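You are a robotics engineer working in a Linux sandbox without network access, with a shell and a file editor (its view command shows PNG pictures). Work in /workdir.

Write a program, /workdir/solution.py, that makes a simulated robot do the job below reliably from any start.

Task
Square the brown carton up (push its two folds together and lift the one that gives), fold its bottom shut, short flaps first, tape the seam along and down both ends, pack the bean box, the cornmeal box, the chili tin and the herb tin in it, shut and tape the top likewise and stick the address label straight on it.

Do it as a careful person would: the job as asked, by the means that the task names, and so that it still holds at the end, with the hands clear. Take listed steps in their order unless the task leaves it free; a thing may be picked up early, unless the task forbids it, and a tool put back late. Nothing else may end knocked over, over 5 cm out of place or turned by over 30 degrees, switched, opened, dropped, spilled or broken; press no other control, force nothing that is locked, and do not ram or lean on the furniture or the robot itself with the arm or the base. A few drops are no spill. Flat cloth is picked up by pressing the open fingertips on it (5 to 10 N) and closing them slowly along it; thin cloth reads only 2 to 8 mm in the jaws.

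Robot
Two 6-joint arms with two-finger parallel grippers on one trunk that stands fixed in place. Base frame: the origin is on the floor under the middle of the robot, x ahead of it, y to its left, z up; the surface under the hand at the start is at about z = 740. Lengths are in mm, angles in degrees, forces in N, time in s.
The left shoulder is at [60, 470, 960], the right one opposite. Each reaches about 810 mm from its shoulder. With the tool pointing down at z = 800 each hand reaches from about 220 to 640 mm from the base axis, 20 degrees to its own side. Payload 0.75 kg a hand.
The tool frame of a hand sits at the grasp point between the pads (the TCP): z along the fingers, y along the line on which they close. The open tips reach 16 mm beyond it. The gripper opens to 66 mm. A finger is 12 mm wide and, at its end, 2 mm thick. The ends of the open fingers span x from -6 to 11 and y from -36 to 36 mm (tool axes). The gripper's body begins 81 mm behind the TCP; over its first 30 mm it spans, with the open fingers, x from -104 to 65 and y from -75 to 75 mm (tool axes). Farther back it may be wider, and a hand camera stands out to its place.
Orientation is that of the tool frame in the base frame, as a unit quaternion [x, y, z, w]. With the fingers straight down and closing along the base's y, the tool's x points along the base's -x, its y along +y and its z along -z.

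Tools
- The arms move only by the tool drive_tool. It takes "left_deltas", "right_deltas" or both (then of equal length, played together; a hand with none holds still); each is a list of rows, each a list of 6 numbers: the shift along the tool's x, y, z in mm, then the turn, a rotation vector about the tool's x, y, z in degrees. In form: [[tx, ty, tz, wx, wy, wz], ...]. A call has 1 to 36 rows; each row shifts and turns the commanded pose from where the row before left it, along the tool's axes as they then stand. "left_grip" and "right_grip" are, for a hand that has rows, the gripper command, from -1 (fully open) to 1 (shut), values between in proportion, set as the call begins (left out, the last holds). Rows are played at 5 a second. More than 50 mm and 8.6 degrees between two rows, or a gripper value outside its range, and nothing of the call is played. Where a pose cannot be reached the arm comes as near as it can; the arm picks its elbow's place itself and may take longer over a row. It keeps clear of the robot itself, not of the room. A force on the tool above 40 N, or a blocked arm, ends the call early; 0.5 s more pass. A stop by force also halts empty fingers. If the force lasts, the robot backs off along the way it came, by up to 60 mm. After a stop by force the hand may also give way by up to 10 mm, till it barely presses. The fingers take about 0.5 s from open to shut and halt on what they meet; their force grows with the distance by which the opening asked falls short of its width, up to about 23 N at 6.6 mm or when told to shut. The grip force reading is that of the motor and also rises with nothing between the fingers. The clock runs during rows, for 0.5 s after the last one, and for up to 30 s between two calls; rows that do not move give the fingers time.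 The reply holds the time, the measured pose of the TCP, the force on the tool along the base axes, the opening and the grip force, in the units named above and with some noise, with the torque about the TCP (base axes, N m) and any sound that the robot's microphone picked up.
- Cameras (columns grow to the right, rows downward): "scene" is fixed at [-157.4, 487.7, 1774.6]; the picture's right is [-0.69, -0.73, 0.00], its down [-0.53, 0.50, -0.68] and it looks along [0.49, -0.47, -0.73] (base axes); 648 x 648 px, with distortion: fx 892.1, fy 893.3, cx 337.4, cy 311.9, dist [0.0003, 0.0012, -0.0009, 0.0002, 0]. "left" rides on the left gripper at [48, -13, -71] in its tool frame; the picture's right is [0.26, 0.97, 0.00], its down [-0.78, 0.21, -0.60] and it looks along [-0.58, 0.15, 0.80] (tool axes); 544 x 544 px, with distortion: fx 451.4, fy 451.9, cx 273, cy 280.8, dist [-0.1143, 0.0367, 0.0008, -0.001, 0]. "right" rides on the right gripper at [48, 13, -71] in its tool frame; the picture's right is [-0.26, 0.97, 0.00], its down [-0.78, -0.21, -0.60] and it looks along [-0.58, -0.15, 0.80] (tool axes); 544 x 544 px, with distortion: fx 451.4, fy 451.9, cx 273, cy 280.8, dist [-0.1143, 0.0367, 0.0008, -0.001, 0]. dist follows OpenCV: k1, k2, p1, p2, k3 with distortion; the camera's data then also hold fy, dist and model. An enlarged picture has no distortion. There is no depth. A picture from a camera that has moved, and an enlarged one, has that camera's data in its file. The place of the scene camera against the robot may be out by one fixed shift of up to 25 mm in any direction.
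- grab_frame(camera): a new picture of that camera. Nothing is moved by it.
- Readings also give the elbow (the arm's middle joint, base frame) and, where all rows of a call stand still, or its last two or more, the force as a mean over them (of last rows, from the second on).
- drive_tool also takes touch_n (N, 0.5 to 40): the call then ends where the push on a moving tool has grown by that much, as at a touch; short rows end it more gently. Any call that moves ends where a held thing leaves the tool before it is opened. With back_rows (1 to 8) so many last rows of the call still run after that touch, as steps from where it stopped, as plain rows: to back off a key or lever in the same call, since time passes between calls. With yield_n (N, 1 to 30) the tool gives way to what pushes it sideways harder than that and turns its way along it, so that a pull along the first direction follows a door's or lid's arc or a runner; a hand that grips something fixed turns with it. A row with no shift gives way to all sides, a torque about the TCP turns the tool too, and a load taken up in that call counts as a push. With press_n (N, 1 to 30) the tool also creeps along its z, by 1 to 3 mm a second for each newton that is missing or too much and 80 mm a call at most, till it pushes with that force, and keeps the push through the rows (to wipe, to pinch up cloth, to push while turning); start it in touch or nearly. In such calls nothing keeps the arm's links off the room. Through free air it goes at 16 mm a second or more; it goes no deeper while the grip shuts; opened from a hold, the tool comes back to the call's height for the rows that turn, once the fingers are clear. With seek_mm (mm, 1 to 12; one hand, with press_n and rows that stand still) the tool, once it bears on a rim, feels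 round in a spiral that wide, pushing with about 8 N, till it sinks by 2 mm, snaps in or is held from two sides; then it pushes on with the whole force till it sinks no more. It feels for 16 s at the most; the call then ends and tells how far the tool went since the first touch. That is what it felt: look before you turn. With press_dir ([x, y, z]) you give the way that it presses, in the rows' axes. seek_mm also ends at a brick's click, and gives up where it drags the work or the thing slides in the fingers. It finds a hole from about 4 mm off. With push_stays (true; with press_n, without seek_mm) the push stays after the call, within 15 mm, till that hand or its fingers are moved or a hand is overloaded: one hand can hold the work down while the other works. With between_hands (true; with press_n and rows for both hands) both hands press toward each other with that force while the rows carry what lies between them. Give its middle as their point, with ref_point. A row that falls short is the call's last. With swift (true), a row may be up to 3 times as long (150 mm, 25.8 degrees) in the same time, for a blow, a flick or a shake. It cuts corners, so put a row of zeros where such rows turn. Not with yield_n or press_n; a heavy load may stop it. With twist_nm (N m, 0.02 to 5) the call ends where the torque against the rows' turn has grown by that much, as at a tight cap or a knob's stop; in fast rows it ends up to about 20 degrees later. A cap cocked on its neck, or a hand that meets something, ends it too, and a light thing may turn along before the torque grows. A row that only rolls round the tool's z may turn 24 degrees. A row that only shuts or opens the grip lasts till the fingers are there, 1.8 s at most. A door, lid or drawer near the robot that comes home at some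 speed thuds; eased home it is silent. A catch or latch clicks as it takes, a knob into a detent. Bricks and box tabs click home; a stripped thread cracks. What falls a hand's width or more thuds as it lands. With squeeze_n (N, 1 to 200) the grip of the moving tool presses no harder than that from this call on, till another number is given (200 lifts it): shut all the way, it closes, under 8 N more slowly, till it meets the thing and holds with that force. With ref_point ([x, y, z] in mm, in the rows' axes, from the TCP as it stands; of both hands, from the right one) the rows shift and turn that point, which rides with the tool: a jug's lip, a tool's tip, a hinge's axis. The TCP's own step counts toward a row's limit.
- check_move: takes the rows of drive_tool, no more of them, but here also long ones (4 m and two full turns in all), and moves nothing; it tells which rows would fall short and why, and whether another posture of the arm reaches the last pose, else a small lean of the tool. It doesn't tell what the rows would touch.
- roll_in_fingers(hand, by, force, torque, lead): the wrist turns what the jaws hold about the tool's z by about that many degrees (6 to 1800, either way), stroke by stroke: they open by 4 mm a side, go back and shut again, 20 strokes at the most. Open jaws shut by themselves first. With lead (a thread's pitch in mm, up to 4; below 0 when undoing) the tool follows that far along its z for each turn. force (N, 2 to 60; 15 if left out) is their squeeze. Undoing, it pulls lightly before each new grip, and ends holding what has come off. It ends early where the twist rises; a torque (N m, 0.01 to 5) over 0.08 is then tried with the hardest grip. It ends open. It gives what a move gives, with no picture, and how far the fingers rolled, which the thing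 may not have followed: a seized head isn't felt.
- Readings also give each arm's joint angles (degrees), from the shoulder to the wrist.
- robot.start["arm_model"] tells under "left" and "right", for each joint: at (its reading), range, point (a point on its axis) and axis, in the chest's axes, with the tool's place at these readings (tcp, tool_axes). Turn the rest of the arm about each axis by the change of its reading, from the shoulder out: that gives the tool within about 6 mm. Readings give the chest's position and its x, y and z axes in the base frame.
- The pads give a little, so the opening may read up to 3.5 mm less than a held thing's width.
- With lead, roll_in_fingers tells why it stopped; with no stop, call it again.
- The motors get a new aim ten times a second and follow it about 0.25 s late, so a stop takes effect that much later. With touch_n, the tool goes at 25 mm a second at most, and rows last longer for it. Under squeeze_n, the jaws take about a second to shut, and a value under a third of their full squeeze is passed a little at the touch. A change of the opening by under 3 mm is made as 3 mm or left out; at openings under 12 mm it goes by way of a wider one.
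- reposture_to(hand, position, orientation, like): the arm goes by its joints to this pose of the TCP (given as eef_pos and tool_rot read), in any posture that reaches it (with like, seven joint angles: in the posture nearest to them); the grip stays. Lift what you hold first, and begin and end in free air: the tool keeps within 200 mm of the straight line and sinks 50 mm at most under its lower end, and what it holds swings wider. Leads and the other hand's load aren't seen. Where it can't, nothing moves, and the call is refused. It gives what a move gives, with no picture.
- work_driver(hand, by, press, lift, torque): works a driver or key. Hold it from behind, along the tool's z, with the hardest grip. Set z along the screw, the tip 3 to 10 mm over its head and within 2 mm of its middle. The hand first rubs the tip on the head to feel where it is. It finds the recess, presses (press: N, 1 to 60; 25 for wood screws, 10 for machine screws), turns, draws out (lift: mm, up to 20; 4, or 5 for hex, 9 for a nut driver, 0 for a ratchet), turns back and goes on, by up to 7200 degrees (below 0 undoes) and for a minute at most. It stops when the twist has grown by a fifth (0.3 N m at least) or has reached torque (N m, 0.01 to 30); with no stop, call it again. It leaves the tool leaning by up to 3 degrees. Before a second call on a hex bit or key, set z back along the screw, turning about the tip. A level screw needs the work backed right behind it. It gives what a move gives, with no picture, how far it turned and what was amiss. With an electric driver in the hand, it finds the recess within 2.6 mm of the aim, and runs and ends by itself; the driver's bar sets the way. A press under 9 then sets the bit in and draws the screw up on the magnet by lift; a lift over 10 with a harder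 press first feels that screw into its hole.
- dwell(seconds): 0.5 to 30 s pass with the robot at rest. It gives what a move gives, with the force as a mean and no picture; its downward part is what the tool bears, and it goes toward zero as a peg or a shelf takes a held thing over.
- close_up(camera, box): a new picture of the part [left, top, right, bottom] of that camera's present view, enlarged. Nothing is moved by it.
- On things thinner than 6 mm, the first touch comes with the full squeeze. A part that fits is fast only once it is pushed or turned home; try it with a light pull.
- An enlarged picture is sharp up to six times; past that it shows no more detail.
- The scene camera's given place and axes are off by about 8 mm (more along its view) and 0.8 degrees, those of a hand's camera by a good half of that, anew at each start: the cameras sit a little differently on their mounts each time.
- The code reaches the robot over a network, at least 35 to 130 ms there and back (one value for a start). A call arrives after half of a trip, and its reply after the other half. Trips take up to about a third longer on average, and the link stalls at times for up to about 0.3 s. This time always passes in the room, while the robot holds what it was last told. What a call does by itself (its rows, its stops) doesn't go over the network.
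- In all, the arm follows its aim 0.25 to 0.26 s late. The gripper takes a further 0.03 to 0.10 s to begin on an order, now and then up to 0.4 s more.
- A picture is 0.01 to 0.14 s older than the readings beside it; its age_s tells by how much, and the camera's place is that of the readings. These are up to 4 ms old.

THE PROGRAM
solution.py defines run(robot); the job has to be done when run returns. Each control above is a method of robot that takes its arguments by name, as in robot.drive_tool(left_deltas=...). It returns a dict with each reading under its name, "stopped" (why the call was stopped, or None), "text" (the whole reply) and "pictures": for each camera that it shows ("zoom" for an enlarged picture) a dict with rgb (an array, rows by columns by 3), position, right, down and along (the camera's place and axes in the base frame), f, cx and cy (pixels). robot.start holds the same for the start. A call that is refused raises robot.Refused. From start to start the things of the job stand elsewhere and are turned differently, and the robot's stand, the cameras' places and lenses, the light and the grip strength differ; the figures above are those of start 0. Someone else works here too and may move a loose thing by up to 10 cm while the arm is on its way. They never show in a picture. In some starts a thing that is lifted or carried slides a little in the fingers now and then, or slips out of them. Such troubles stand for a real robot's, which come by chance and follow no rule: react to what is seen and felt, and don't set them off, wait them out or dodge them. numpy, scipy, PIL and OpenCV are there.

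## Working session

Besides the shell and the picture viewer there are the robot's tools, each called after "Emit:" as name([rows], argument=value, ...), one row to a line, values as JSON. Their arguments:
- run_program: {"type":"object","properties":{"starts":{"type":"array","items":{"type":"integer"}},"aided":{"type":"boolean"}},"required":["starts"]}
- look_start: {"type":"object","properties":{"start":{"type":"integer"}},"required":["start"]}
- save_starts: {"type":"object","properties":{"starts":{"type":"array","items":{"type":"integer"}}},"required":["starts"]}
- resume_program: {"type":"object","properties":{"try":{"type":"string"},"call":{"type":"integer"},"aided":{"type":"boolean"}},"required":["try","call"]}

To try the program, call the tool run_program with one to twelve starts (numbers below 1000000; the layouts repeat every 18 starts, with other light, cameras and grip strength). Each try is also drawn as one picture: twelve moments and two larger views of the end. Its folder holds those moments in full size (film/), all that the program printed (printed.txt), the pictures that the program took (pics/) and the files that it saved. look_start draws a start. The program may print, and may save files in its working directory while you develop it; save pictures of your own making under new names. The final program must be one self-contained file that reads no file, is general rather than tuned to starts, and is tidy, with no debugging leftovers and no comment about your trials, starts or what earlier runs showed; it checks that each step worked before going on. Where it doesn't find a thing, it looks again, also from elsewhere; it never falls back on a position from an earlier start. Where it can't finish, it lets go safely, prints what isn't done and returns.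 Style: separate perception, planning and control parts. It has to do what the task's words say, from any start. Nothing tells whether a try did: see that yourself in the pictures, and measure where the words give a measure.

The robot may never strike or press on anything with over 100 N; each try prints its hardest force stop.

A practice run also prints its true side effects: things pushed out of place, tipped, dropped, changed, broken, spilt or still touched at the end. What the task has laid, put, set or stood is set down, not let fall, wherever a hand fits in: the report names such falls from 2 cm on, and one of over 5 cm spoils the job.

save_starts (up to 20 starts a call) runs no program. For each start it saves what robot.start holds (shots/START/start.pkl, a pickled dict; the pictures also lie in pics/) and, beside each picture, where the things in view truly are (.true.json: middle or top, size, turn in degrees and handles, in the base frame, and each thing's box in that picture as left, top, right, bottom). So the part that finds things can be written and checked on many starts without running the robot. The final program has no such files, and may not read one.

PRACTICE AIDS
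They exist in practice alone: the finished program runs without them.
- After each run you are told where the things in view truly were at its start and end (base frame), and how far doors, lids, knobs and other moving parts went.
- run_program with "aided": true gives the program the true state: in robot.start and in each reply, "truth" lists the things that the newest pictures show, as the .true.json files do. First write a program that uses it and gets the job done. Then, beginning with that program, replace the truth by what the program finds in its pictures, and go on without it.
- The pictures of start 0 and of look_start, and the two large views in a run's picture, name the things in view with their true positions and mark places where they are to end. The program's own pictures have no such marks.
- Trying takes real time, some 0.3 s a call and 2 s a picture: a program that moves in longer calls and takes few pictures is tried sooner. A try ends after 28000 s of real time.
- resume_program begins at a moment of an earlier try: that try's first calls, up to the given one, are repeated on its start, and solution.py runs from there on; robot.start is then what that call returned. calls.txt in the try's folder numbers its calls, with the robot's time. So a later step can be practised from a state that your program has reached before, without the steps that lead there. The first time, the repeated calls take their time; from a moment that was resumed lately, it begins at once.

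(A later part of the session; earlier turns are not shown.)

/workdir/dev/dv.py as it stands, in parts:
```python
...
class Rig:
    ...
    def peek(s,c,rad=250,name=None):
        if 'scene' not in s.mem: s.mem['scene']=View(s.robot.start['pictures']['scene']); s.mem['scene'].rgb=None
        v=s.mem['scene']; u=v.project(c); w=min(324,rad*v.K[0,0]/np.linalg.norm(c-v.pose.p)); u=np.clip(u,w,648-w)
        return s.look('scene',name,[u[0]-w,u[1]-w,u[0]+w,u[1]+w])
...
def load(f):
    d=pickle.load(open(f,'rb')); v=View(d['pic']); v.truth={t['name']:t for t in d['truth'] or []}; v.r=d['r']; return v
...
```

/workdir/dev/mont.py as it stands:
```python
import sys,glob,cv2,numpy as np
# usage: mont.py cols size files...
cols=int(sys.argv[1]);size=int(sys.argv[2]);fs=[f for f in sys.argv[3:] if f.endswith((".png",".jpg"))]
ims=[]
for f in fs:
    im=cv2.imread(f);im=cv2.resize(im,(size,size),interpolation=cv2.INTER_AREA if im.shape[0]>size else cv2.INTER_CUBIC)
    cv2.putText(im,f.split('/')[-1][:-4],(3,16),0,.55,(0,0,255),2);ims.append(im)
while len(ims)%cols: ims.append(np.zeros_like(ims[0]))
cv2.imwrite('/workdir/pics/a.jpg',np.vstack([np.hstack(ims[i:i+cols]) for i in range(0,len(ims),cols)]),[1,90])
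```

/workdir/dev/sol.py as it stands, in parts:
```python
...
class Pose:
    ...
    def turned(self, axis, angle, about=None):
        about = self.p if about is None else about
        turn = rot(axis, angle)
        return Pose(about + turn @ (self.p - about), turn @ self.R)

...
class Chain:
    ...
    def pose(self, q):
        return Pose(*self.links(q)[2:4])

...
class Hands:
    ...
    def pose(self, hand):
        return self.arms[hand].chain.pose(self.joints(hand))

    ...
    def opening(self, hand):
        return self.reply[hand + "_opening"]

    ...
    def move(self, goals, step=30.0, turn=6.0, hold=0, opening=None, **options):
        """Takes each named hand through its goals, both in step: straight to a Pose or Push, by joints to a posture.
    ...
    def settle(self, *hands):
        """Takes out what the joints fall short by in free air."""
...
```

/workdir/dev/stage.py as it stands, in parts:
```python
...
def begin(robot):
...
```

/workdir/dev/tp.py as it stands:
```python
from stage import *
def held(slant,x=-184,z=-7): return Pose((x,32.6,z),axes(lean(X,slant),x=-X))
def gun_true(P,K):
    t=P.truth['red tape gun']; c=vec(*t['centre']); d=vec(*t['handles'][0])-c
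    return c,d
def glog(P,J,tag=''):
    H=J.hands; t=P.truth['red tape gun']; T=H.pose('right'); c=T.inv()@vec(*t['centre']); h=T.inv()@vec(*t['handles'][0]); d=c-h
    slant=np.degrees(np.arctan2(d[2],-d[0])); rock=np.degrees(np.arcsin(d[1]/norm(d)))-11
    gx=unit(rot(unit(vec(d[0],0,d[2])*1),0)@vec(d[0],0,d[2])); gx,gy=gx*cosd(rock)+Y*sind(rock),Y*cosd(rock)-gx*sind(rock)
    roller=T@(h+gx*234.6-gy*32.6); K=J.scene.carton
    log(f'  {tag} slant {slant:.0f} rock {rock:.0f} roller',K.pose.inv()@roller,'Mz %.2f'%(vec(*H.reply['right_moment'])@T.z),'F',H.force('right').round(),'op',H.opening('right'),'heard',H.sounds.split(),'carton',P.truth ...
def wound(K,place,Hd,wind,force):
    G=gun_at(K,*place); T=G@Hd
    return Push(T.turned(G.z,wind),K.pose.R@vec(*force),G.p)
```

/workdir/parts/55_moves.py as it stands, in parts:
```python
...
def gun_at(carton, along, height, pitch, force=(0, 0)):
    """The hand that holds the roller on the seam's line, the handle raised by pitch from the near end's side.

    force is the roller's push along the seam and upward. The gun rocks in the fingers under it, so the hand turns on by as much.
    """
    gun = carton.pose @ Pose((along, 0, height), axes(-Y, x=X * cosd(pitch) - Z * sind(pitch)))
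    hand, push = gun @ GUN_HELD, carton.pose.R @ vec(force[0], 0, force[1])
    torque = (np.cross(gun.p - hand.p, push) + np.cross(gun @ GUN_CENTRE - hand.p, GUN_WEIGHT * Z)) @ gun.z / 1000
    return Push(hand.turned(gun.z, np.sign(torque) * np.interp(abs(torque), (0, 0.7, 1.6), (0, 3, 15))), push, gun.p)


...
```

View /workdir/pics/a.jpg

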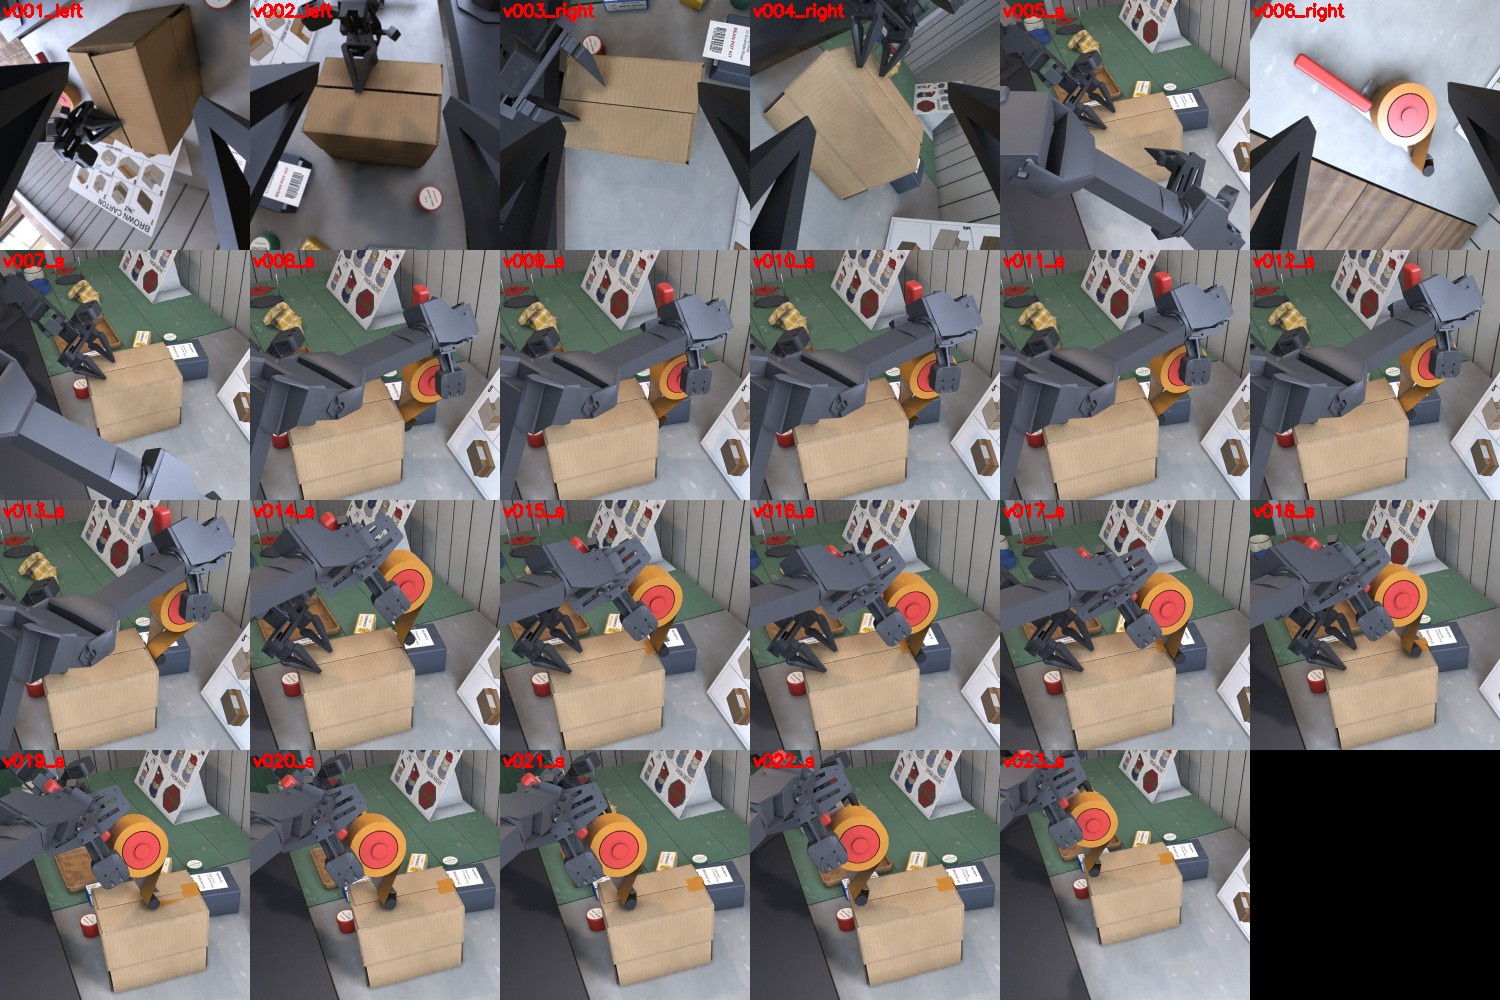

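```bash
cd /workdir && cat > /tmp/k.py <<'EOF'
from sol import *
import pickle
np.set_printoptions(precision=1,suppress=True,linewidth=200)
f=open('runs/079_start9/replies.pkl','rb'); R=[]
while 1:
    try: R.append(pickle.load(f))
    except EOFError: break
names=set()
for n,r in R:
    for t in r.get('truth') or []:
        names.add(t['name'])
        if t['name']=='red tape gun' and n>236: print(n,t['centre'],t['yaw'],t['tilt'],t['handles'],t['foot_top_z'],t['size'])
print(names); print([ (n,r.get('heard')) for n,r in R if r.get('heard')])
EOF
./py /tmp/k.py; grep -n "TRUE\|rip" runs/055_start11/log.txt | cut -c1-150 | head -50; ./py dev/mont.py 2 700 runs/079_start9/v019_s.jpg runs/079_start9/v021_s.jpg
```

```text
237 [573.0, -122.0, 1000.0] 15.0 91 [[553.0, -121.0, 1093.0]] [844.0, 1156.0] [307.0, 125.0, 58.0]
238 [553.0, -119.0, 995.0] 19.0 91 [[534.0, -119.0, 1088.0]] [839.0, 1150.0] [307.0, 125.0, 58.0]
239 [553.0, -119.0, 995.0] 19.0 91 [[534.0, -119.0, 1088.0]] [839.0, 1150.0] [307.0, 125.0, 58.0]
240 [539.0, -115.0, 1002.0] 12.0 91 [[516.0, -116.0, 1094.0]] [844.0, 1159.0] [307.0, 125.0, 58.0]
241 [539.0, -115.0, 1002.0] 11.0 91 [[516.0, -116.0, 1094.0]] [844.0, 1159.0] [307.0, 125.0, 58.0]
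242 [538.0, -117.0, 1006.0] -15.0 89 [[515.0, -115.0, 1098.0]] [848.0, 1163.0] [307.0, 125.0, 58.0]
243 [538.0, -117.0, 1006.0] -16.0 89 [[515.0, -115.0, 1098.0]] [848.0, 1163.0] [307.0, 125.0, 58.0]
244 [537.0, -116.0, 1021.0] -31.0 88 [[514.0, -113.0, 1113.0]] [862.0, 1179.0] [307.0, 125.0, 58.0]
245 [537.0, -116.0, 1021.0] -31.0 88 [[514.0, -113.0, 1113.0]] [862.0, 1179.0] [307.0, 125.0, 58.0]
246 [537.0, -115.0, 1035.0] -34.0 87 [[513.0, -111.0, 1127.0]] [876.0, 1193.0] [307.0, 125.0, 58.0]
247 [537.0, -115.0, 1035.0] -34.0 87 [[513.0, -111.0, 1127.0]] [876.0, 1193.0] [307.0, 125.0, 58.0]
248 [537.0, -114.0, 1047.0] -32.0 87 [[513.0, -111.0, 1139.0]] [889.0, 1206.0] [307.0, 125.0, 58.0]
249 [537.0, -114.0, 1047.0] -32.0 87 [[513.0, -111.0, 1139.0]] [889.0, 1206.0] [307.0, 125.0, 58.0]
250 [448.0, -108.0, 1092.0] -1.0 91 [[381.0, -106.0, 1159.0]] [930.0, 1254.0] [307.0, 125.0, 58.0]
251 [448.0, -108.0, 1092.0] -1.0 91 [[380.0, -106.0, 1159.0]] [930.0, 1254.0] [307.0, 125.0, 58.0]
252 [445.0, -114.0, 1061.0] -2.0 90 [[373.0, -111.0, 1124.0]] [902.0, 1220.0] [307.0, 125.0, 58.0]
253 [445.0, -114.0, 1061.0] -2.0 90 [[373.0, -111.0, 1124.0]] [902.0, 1220.0] [307.0, 125.0, 58.0]
254 [444.0, -120.0, 1050.0] -5.0 89 [[372.0, -115.0, 1111.0]] [891.0, 1209.0] [307.0, 125.0, 58.0]
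255 [444.0, -120.0, 1050.0] -5.0 89 [[372.0, -115.0, 1111.0]] [891.0, 1209.0] [307.0, 125.0, 58.0]
256 [437.0, -125.0, 1052.0] -9.0 84 [[362.0, -116.0, 1110.0]] [893.0, 1210.0] [307.0, 125.0, 58.0]
257 [437.0, -125.0, 1051.0] -9.0 84 [[362.0, -116.0, 1110.0]] [893.0, 1210.0] [307.0, 125.0, 58.0]
258 [387.0, -105.0, 1071.0] -7.0 83 [[314.0, -99.0, 1131.0]] [911.0, 1231.0] [307.0, 125.0, 58.0]
259 [387.0, -105.0, 1071.0] -7.0 83 [[314.0, -99.0, 1131.0]] [911.0, 1231.0] [307.0, 125.0, 58.0]
260 [385.0, -104.0, 1072.0] -7.0 84 [[312.0, -99.0, 1134.0]] [912.0, 1233.0] [307.0, 125.0, 58.0]
261 [328.0, -99.0, 1075.0] -7.0 84 [[260.0, -94.0, 1141.0]] [912.0, 1239.0] [307.0, 125.0, 58.0]
262 [328.0, -99.0, 1075.0] -7.0 84 [[260.0, -94.0, 1141.0]] [912.0, 1239.0] [307.0, 125.0, 58.0]
263 [294.0, -95.0, 1077.0] -7.0 84 [[229.0, -90.0, 1146.0]] [912.0, 1242.0] [307.0, 125.0, 58.0]
264 [294.0, -95.0, 1077.0] -7.0 84 [[229.0, -90.0, 1146.0]] [912.0, 1242.0] [307.0, 125.0, 58.0]
265 [278.0, -94.0, 1078.0] -7.0 84 [[214.0, -90.0, 1148.0]] [912.0, 1243.0] [307.0, 125.0, 58.0]
266 [278.0, -94.0, 1078.0] -7.0 84 [[214.0, -90.0, 1148.0]] [912.0, 1243.0] [307.0, 125.0, 58.0]
267 [268.0, -93.0, 1099.0] -7.0 88 [[217.0, -89.0, 1178.0]] [932.0, 1265.0] [307.0, 125.0, 58.0]
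268 [268.0, -93.0, 1099.0] -7.0 88 [[217.0, -89.0, 1179.0]] [932.0, 1265.0] [307.0, 125.0, 58.0]
269 [268.0, -93.0, 1099.0] -7.0 88 [[217.0, -89.0, 1179.0]] [932.0, 1265.0] [307.0, 125.0, 58.0]
270 [268.0, -93.0, 1099.0] -7.0 88 [[216.0, -89.0, 1179.0]] [933.0, 1266.0] [307.0, 125.0, 58.0]
{'brown carton inside', 'brown carton right bottom flap', 'brown carton front bottom flap', 'brown carton right wall', 'brown carton left bottom flap', 'brown carton back bottom flap', 'brown carton', 'cornmeal box', 'brown carton back top flap', 'brown carton left top flap', 'chili tin', 'brown carton back wall', 'bean box', 'red tape gun', 'brown carton right top flap', 'brown carton front top flap', 'brown carton left wall', 'address label', 'herb tin'}
[(244, 'rip'), (246, 'rip'), (248, 'rip'), (252, 'rip'), (254, 'rip'), (258, 'rip'), (263, 'snap')]
2:    {'heard': 'rip'}
3:(-100, -6, -15, 18, 4) rip F [-10.3  -3.6  -2.1] [-0.22, 0.88, -0.14] roller [-113.8    2.4  -30.2]
4:   TRUE roller [-126.4   -9.7  -35.4] theta 23 yaw -2 tilt 89 carton [ 396. -113.]
6:   TRUE roller [-128.4  -10.6  -38.7] theta 24 yaw -3 tilt 90 carton [ 396. -113.]
8:   TRUE roller [-129.6  -10.9  -38.8] theta 24 yaw -6 tilt 90 carton [ 403. -110.]
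9:    {'heard': 'rip'}
10:(-88, -6, -28, 18, 4) rip F [-7.4 -0.8  1.4] [-0.07, 0.7, 0.07] roller [-105.     7.3  -41. ]
11:   TRUE roller [-129.1  -15.   -50.6] theta 24 yaw -7 tilt 91 carton [ 403. -110.]
13:   TRUE roller [-130.4  -16.7  -64.7] theta 24 yaw -8 tilt 91 carton [ 403. -110.]
15:   TRUE roller [-128.8  -19.4  -52.6] theta 27 yaw -8 tilt 89 carton [ 403. -110.]
17:   TRUE roller [-130.8  -22.   -40. ] theta 28 yaw -9 tilt 89 carton [ 403. -110.]
19:   TRUE roller [-130.2  -21.   -47.6] theta 28 yaw -9 tilt 91 carton [ 403. -110.]
```

View /workdir/pics/a.jpg

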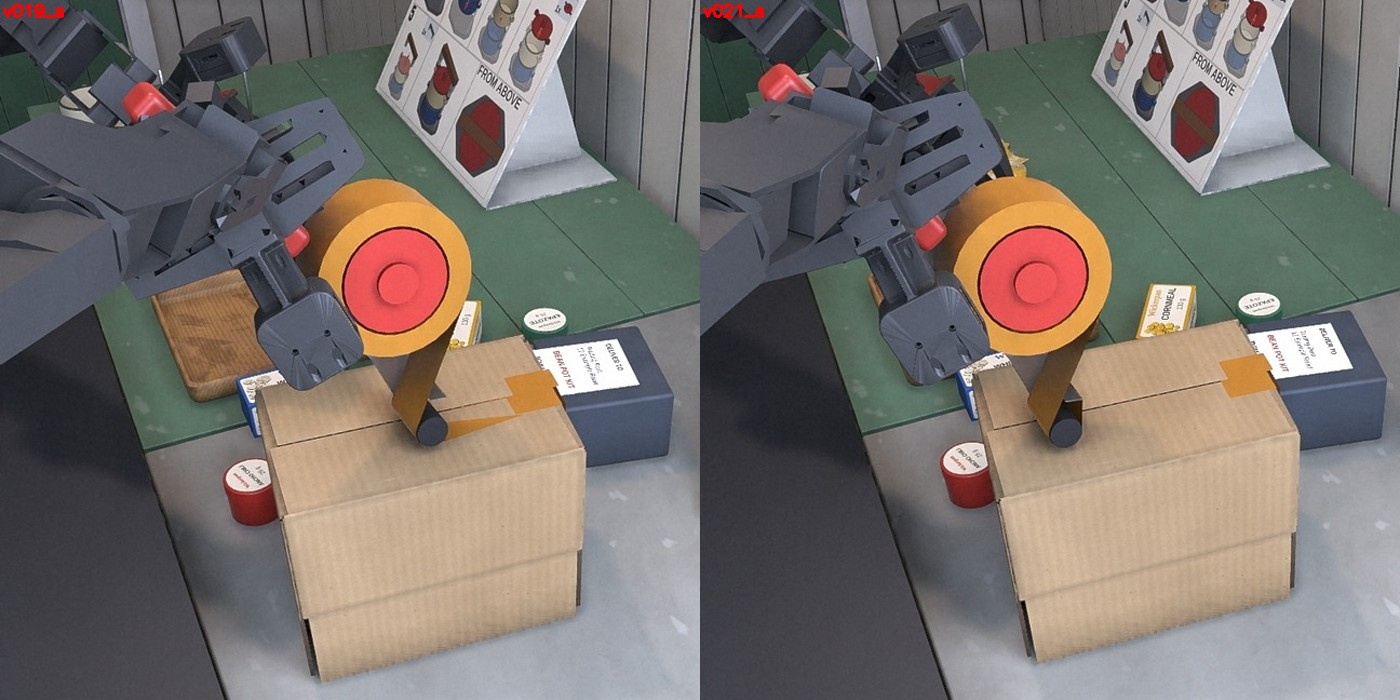

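```bash
cd /workdir
./py - <<'EOF'
p='/workdir/parts/55_moves.py'; s=open(p).read()
s=s.replace("GUN_WEIGHT * Z)) @ gun.z / 1000","GUN_WEIGHT * Z)) @ hand.z / 1000").replace("hand.turned(gun.z, np.sign(torque) * np.interp(abs(torque), (0, 0.7, 1.6), (0, 3, 15)))","hand.turned(hand.z, np.sign(torque) * np.interp(abs(torque), (0, 0.55, 1.3), (0, 3.5, 17)))")
open(p,'w').write(s)
p='/workdir/dev/tp.py'; s=open(p).read()
s=s.replace("""'Mz %.2f'""","""'tilt',t['tilt'],'e',T.p-H.arms['right'].aim.p,'Mz %.2f'""").replace("""'op',H.opening('right'),'heard',H.sounds.split()""","""H.opening('right'),H.sounds.split()""").replace(""",'carton',P.truth""",""",P.truth""")
open(p,'w').write(s)
EOF
./build; cat > dev/exp.py <<'EOF'
from tp import *
def run(robot):
    P,J,n=begin(robot); P.quiet=True
    H=J.hands; K=J.scene.carton; H.sounds=''
    def at(x,z,t,f=0,tilt=0):
        p=gun_at(K,x,z,t,(0,-f)); return p._replace(pose=p.pose.turned(K.pose.x,tilt,p.point))
    def go(*pl,step=5):
        H.move({'right':at(*pl)},step=step,turn=2,hold=1); P.peek(K.pose.p+Z*60+X*pl[0]*.7,200); glog(P,J,str(pl))
    go(75,35,76,step=15); H.settle('right'); go(75,20,76); go(75,14,76,10)
    for x in(62,50,38,25): go(x,14,76,10)
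    go(20,14,76,10,3); go(-5,14,76,10,3); go(-10,14,76,10,-3); go(-35,14,76,10,-3); go(-40,14,76,10,-5); go(-65,14,76,10,-5); go(-70,14,76,10,0)
    for x in(-85,-97,-108): go(x,14,76,10)
    go(-30,14,76,10); go(40,14,76,10); go(40,60,76)
EOF
```

```text
(no output)
```

Emit:
resume_program(try="079_start9", call=270, aided=true)

```text
start 9: the program ran to its end; ended at 579 s after 41 calls; force stops 0; side effects: parcel gun is still touched; picture: runs/080_start9/film.png
truly, at the start (base frame, mm): brown carton middle [389.0, -235.0, 742.0], turned -118.0 degrees; bean box middle [282.0, -37.0, 760.0], turned -14.0 degrees; brown carton inside top [350.0, -214.0, 818.0], turned -118.0 degrees; cornmeal box middle [427.0, -15.0, 760.0], turned 56.0 degrees; chili tin middle [262.0, 57.0, 760.0], turned 108.0 degrees; herb tin middle [442.0, 104.0, 760.0], turned -178.0 degrees; address label middle [570.0, 36.0, 815.0], turned -102.0 degrees; brown carton left bottom flap middle [331.0, -164.0, 748.0], turned to 0.0 degrees (shut 90.0, open 0.0); brown carton front bottom flap middle [311.0, -193.0, 742.0], turned to 0.0 degrees (shut 90.0, open 0.0); brown carton left wall middle [406.0, -204.0, 748.0], turned to 2.0 degrees (shut 90.0, open 0.0); brown carton back bottom flap middle [240.0, -325.0, 751.0], turned to 0.0 degrees (shut 90.0, open 0.0); brown carton back wall middle [318.0, -367.0, 751.0], turned to 178.0 degrees (shut 90.0, open 0.0); brown carton right bottom flap middle [227.0, -358.0, 744.0], turned to -0.0 degrees (shut 90.0, open 0.0); brown carton left top flap middle [481.0, -244.0, 748.0], turned to 0.0 degrees (shut 90.0, open 0.0); brown carton front top flap middle [468.0, -277.0, 742.0], turned to 0.0 degrees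 (shut 90.0, open 0.0); brown carton right wall middle [302.0, -398.0, 744.0], turned to 2.0 degrees (shut 90.0, open 0.0)
truly, at the end (base frame, mm): brown carton middle [401.0, 45.0, 866.0], turned 165.0 degrees; bean box middle [338.0, 183.0, 760.0], turned 0.0 degrees; brown carton inside top [380.0, -29.0, 911.0], turned 165.0 degrees; chili tin middle [261.0, 58.0, 760.0], turned 109.0 degrees; herb tin middle [609.0, 172.0, 760.0], turned -178.0 degrees; address label middle [570.0, 36.0, 815.0], turned -102.0 degrees; red tape gun middle [425.0, -119.0, 1114.0], turned -52.0 degrees; brown carton front bottom flap middle [395.0, 26.0, 950.0], turned to 30.5 degrees (shut 90.0, open 0.0); brown carton right bottom flap middle [310.0, -10.0, 916.0], turned to 86.5 degrees (shut 90.0, open 0.0); brown carton back bottom flap middle [370.0, -75.0, 941.0], turned to 52.2 degrees (shut 90.0, open 0.0); brown carton right wall middle [273.0, 0.0, 866.0], turned to 90.8 degrees (shut 90.0, open 0.0); brown carton left bottom flap middle [452.0, -50.0, 915.0], turned to 87.8 degrees (shut 90.0, open 0.0); brown carton back wall middle [362.0, -104.0, 866.0], turned to 89.2 degrees (shut 90.0, open 0.0); brown carton right top flap middle [274.0, 0.0, 782.0], turned to 0.1 degrees (shut 90.0, open 0.0); brown carton front top flap middle [400.0, 44.0, 778.0], turned to 1.7 degrees (shut 90.0, open 0.0); brown carton left wall middle [489.0, -59.0, 866.0], turned to 90.8 degrees (shut 90.0, open 0.0)
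truly, parts that move: brown carton left bottom flap turns from 90 (shut) to 0 (open) degrees: 0 at the start, 0 to 90.1 on the way, 87.8 at the end; brown carton front bottom flap turns from 90 (shut) to 0 (open) degrees: 0 at the start, 0 to 90.3 on the way, 30.5 at the end; brown carton left wall turns from 90 (shut) to 0 (open) degrees: 2 at the start, 2 to 92.4 on the way, 90.8 at the end; brown carton back bottom flap turns from 90 (shut) to 0 (open) degrees: 0 at the start, -1.4 to 90.3 on the way, 52.2 at the end; brown carton back wall turns from 90 (shut) to 0 (open) degrees: 178 at the start, 87.6 to 178 on the way, 89.2 at the end; brown carton right bottom flap turns from 90 (shut) to 0 (open) degrees: -0 at the start, -0 to 96.2 on the way, 86.5 at the end; brown carton left top flap turns from 90 (shut) to 0 (open) degrees: 0 at the start, 0 to 0 on the way, 0 at the end; brown carton front top flap turns from 90 (shut) to 0 (open) degrees: 0 at the start, -1 to 7.8 on the way, 1.7 at the end
```

```bash
cd /workdir && N=50 W=200 ./last 3 450 v007*.jpg v017*.jpg v020*.jpg
```

```text
/workdir/runs/080_start9
resumed (np.float64(1.7999999999999856), '/workdir/runs/079_start9/ck_0270_end.pkl')
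  (75, 35, 76) slant 28 rock -5 roller [ 58.3 -31.2  30.6] tilt 81 e [-3.   1.6 -1.3] Mz 0.12 F [-5. -3. -6.] 20.9 [] [379.0, -40.0]
  (75, 20, 76) slant 27 rock -4 roller [ 64.7 -32.1  20.8] tilt 81 e [1.8 1.5 3. ] Mz 0.18 F [2. 1. 2.] 20.9 [] [380.0, -39.0]
  (75, 14, 76, 10) slant 13 rock -4 roller [ 56.4 -80.   13.1] tilt 66 e [  1.7   1.2 -14.8] Mz 0.23 F [-1.  1.  2.] 21.0 [] [369.0, -63.0]
  (62, 14, 76, 10) slant 26 rock -4 roller [ 48.7 -49.  -14. ] tilt 76 e [  5.6  -1.1 -29.3] Mz 0.09 F [ 6.  2. -3.] 20.9 [] [380.0, -29.0]
  (50, 14, 76, 10) slant 26 rock -3 roller [ 34.4 -45.3 -13.5] tilt 76 e [  3.8   1.3 -28.1] Mz 0.16 F [ 6.  4. -3.] 20.9 [] [380.0, -29.0]
  (38, 14, 76, 10) slant 26 rock -3 roller [ 22.4 -46.4 -13.5] tilt 76 e [  3.6   0.  -28. ] Mz 0.09 F [ 5.  4. -3.] 20.9 [] [380.0, -29.0]
  (25, 14, 76, 10) slant 26 rock -3 roller [ 11.2 -49.2 -13. ] tilt 76 e [  4.8  -1.  -27.3] Mz 0.08 F [ 4.  4. -3.] 20.9 [] [380.0, -29.0]
  (20, 14, 76, 10, 3) slant 26 rock -4 roller [  0.2 -45.1 -13.7] tilt 80 e [  0.6   1.9 -25.9] Mz 0.15 F [ 4.  4. -4.] 20.9 [] [380.0, -29.0]
  (-5, 14, 76, 10, 3) slant 26 rock -3 roller [-18.5 -48.1 -12.4] tilt 80 e [  3.4  -0.7 -24.8] Mz 0.09 F [ 5.  2. -4.] 20.9 [] [380.0, -29.0]
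  (-10, 14, 76, 10, -3) slant 26 rock -4 roller [-26.9 -46.7  -6.2] tilt 74 e [  1.6  -1.5 -23.3] Mz 0.11 F [-3. -3. -6.] 20.9 [] [380.0, -29.0]
  (-35, 14, 76, 10, -3) slant 26 rock -4 roller [-49.2 -46.4  -6.5] tilt 73 e [  4.4   0.5 -24. ] Mz 0.12 F [ 4.  4. -2.] 20.9 [] [380.0, -29.0]
  (-40, 14, 76, 10, -5) slant 26 rock -4 roller [-54.3 -48.4  -3.1] tilt 72 e [  3.5  -1.  -21.6] Mz 0.08 F [-3. -4. -7.] 20.9 [] [380.0, -29.0]
  (-65, 14, 76, 10, -5) slant 26 rock -3 roller [-78.5 -48.4  -5. ] tilt 71 e [  4.2  -0.5 -24.1] Mz 0.10 F [ 4.  4. -2.] 20.9 [] [380.0, -29.0]
  (-70, 14, 76, 10, 0) slant 26 rock -3 roller [-86.1 -46.1  -8.4] tilt 76 e [  0.9   1.5 -23.4] Mz 0.15 F [ 2.  5. -3.] 20.9 [] [380.0, -29.0]
  (-85, 14, 76, 10) slant 26 rock -3 roller [-100.1  -46.    -8.5] tilt 76 e [  2.1   0.7 -23.3] Mz 0.11 F [ 4.  4. -3.] 20.9 [] [380.0, -29.0]
  (-97, 14, 76, 10) slant 27 rock -3 roller [-112.1  -46.2   -8.5] tilt 76 e [  2.1   0.6 -23.4] Mz 0.13 F [ 4.  3. -3.] 20.9 [] [380.0, -29.0]
  (-108, 14, 76, 10) slant 27 rock -3 roller [-123.2  -46.4   -7.5] tilt 76 e [  2.1   0.4 -22.4] Mz 0.13 F [ 3.  4. -3.] 20.9 [] [380.0, -29.0]
  (-30, 14, 76, 10) slant 27 rock -4 roller [-47.5 -45.1  -7. ] tilt 77 e [  0.   -0.5 -21.6] Mz 0.09 F [-3. -2. -6.] 20.9 [] [380.0, -29.0]
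  (40, 14, 76, 10) slant 26 rock -3 roller [ 22.5 -44.8  -9.9] tilt 77 e [ -0.8   0.4 -24. ] Mz 0.09 F [-3. -2. -6.] 20.9 [] [380.0, -29.0]
  (40, 60, 76) slant 26 rock -4 roller [ 28.2 -37.8  52. ] tilt 78 e [ 2.2  2.4 -7.3] Mz 0.10 F [ 0. -0. -7.] 20.9 [] [380.0, -29.0]
```

View /workdir/pics/a.jpg

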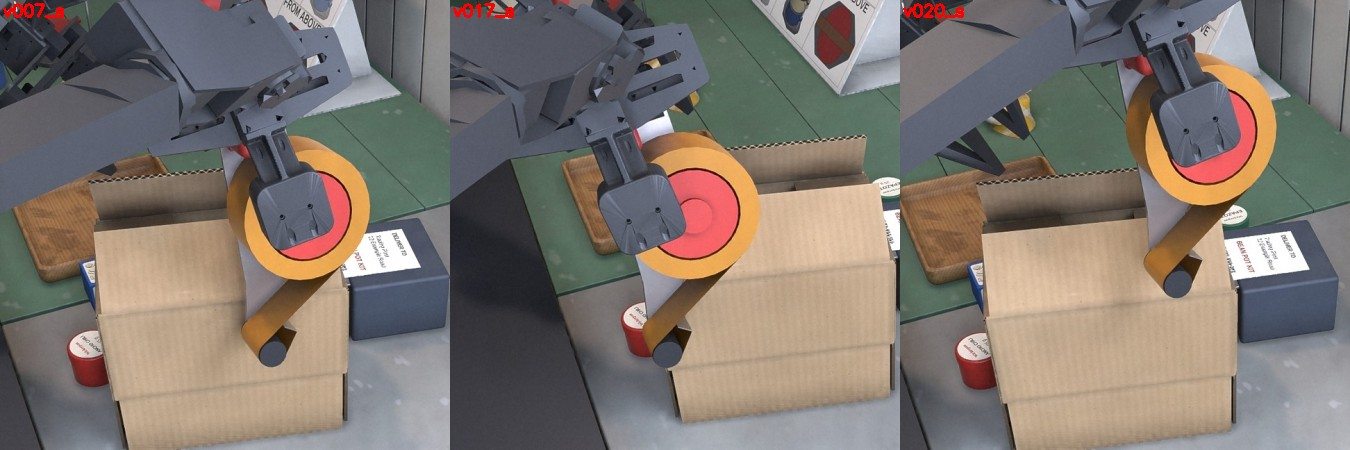

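```bash
cd /workdir && ls parts dev && wc -l parts/*.py
```

```text
dev:
__pycache__
cal0.py
cal1.py
cal2.py
cal3.py
data.py
design.py
dry.py
dv.py
exp.py
fitk.py
geo.py
h.py
kin.py
lay.py
mont.py
ov.py
plot.py
sag.py
sag2.py
sfm.py
sol.py
stage.py
steps.py
t_cal.py
t_find.py
t_plan.py
t_sites.py
tp.py
x0.py

parts:
00_head.py
10_geometry.py
20_arm.py
30_things.py
40_views.py
45_finding.py
50_routes.py
55_moves.py
57_choices.py
60_control.py
65_skills.py
70_job.py
   18 parts/00_head.py
  135 parts/10_geometry.py
   97 parts/20_arm.py
  145 parts/30_things.py
  183 parts/40_views.py
  162 parts/45_finding.py
   75 parts/50_routes.py
  141 parts/55_moves.py
   95 parts/57_choices.py
  195 parts/60_control.py
  175 parts/65_skills.py
  226 parts/70_job.py
 1647 total
```

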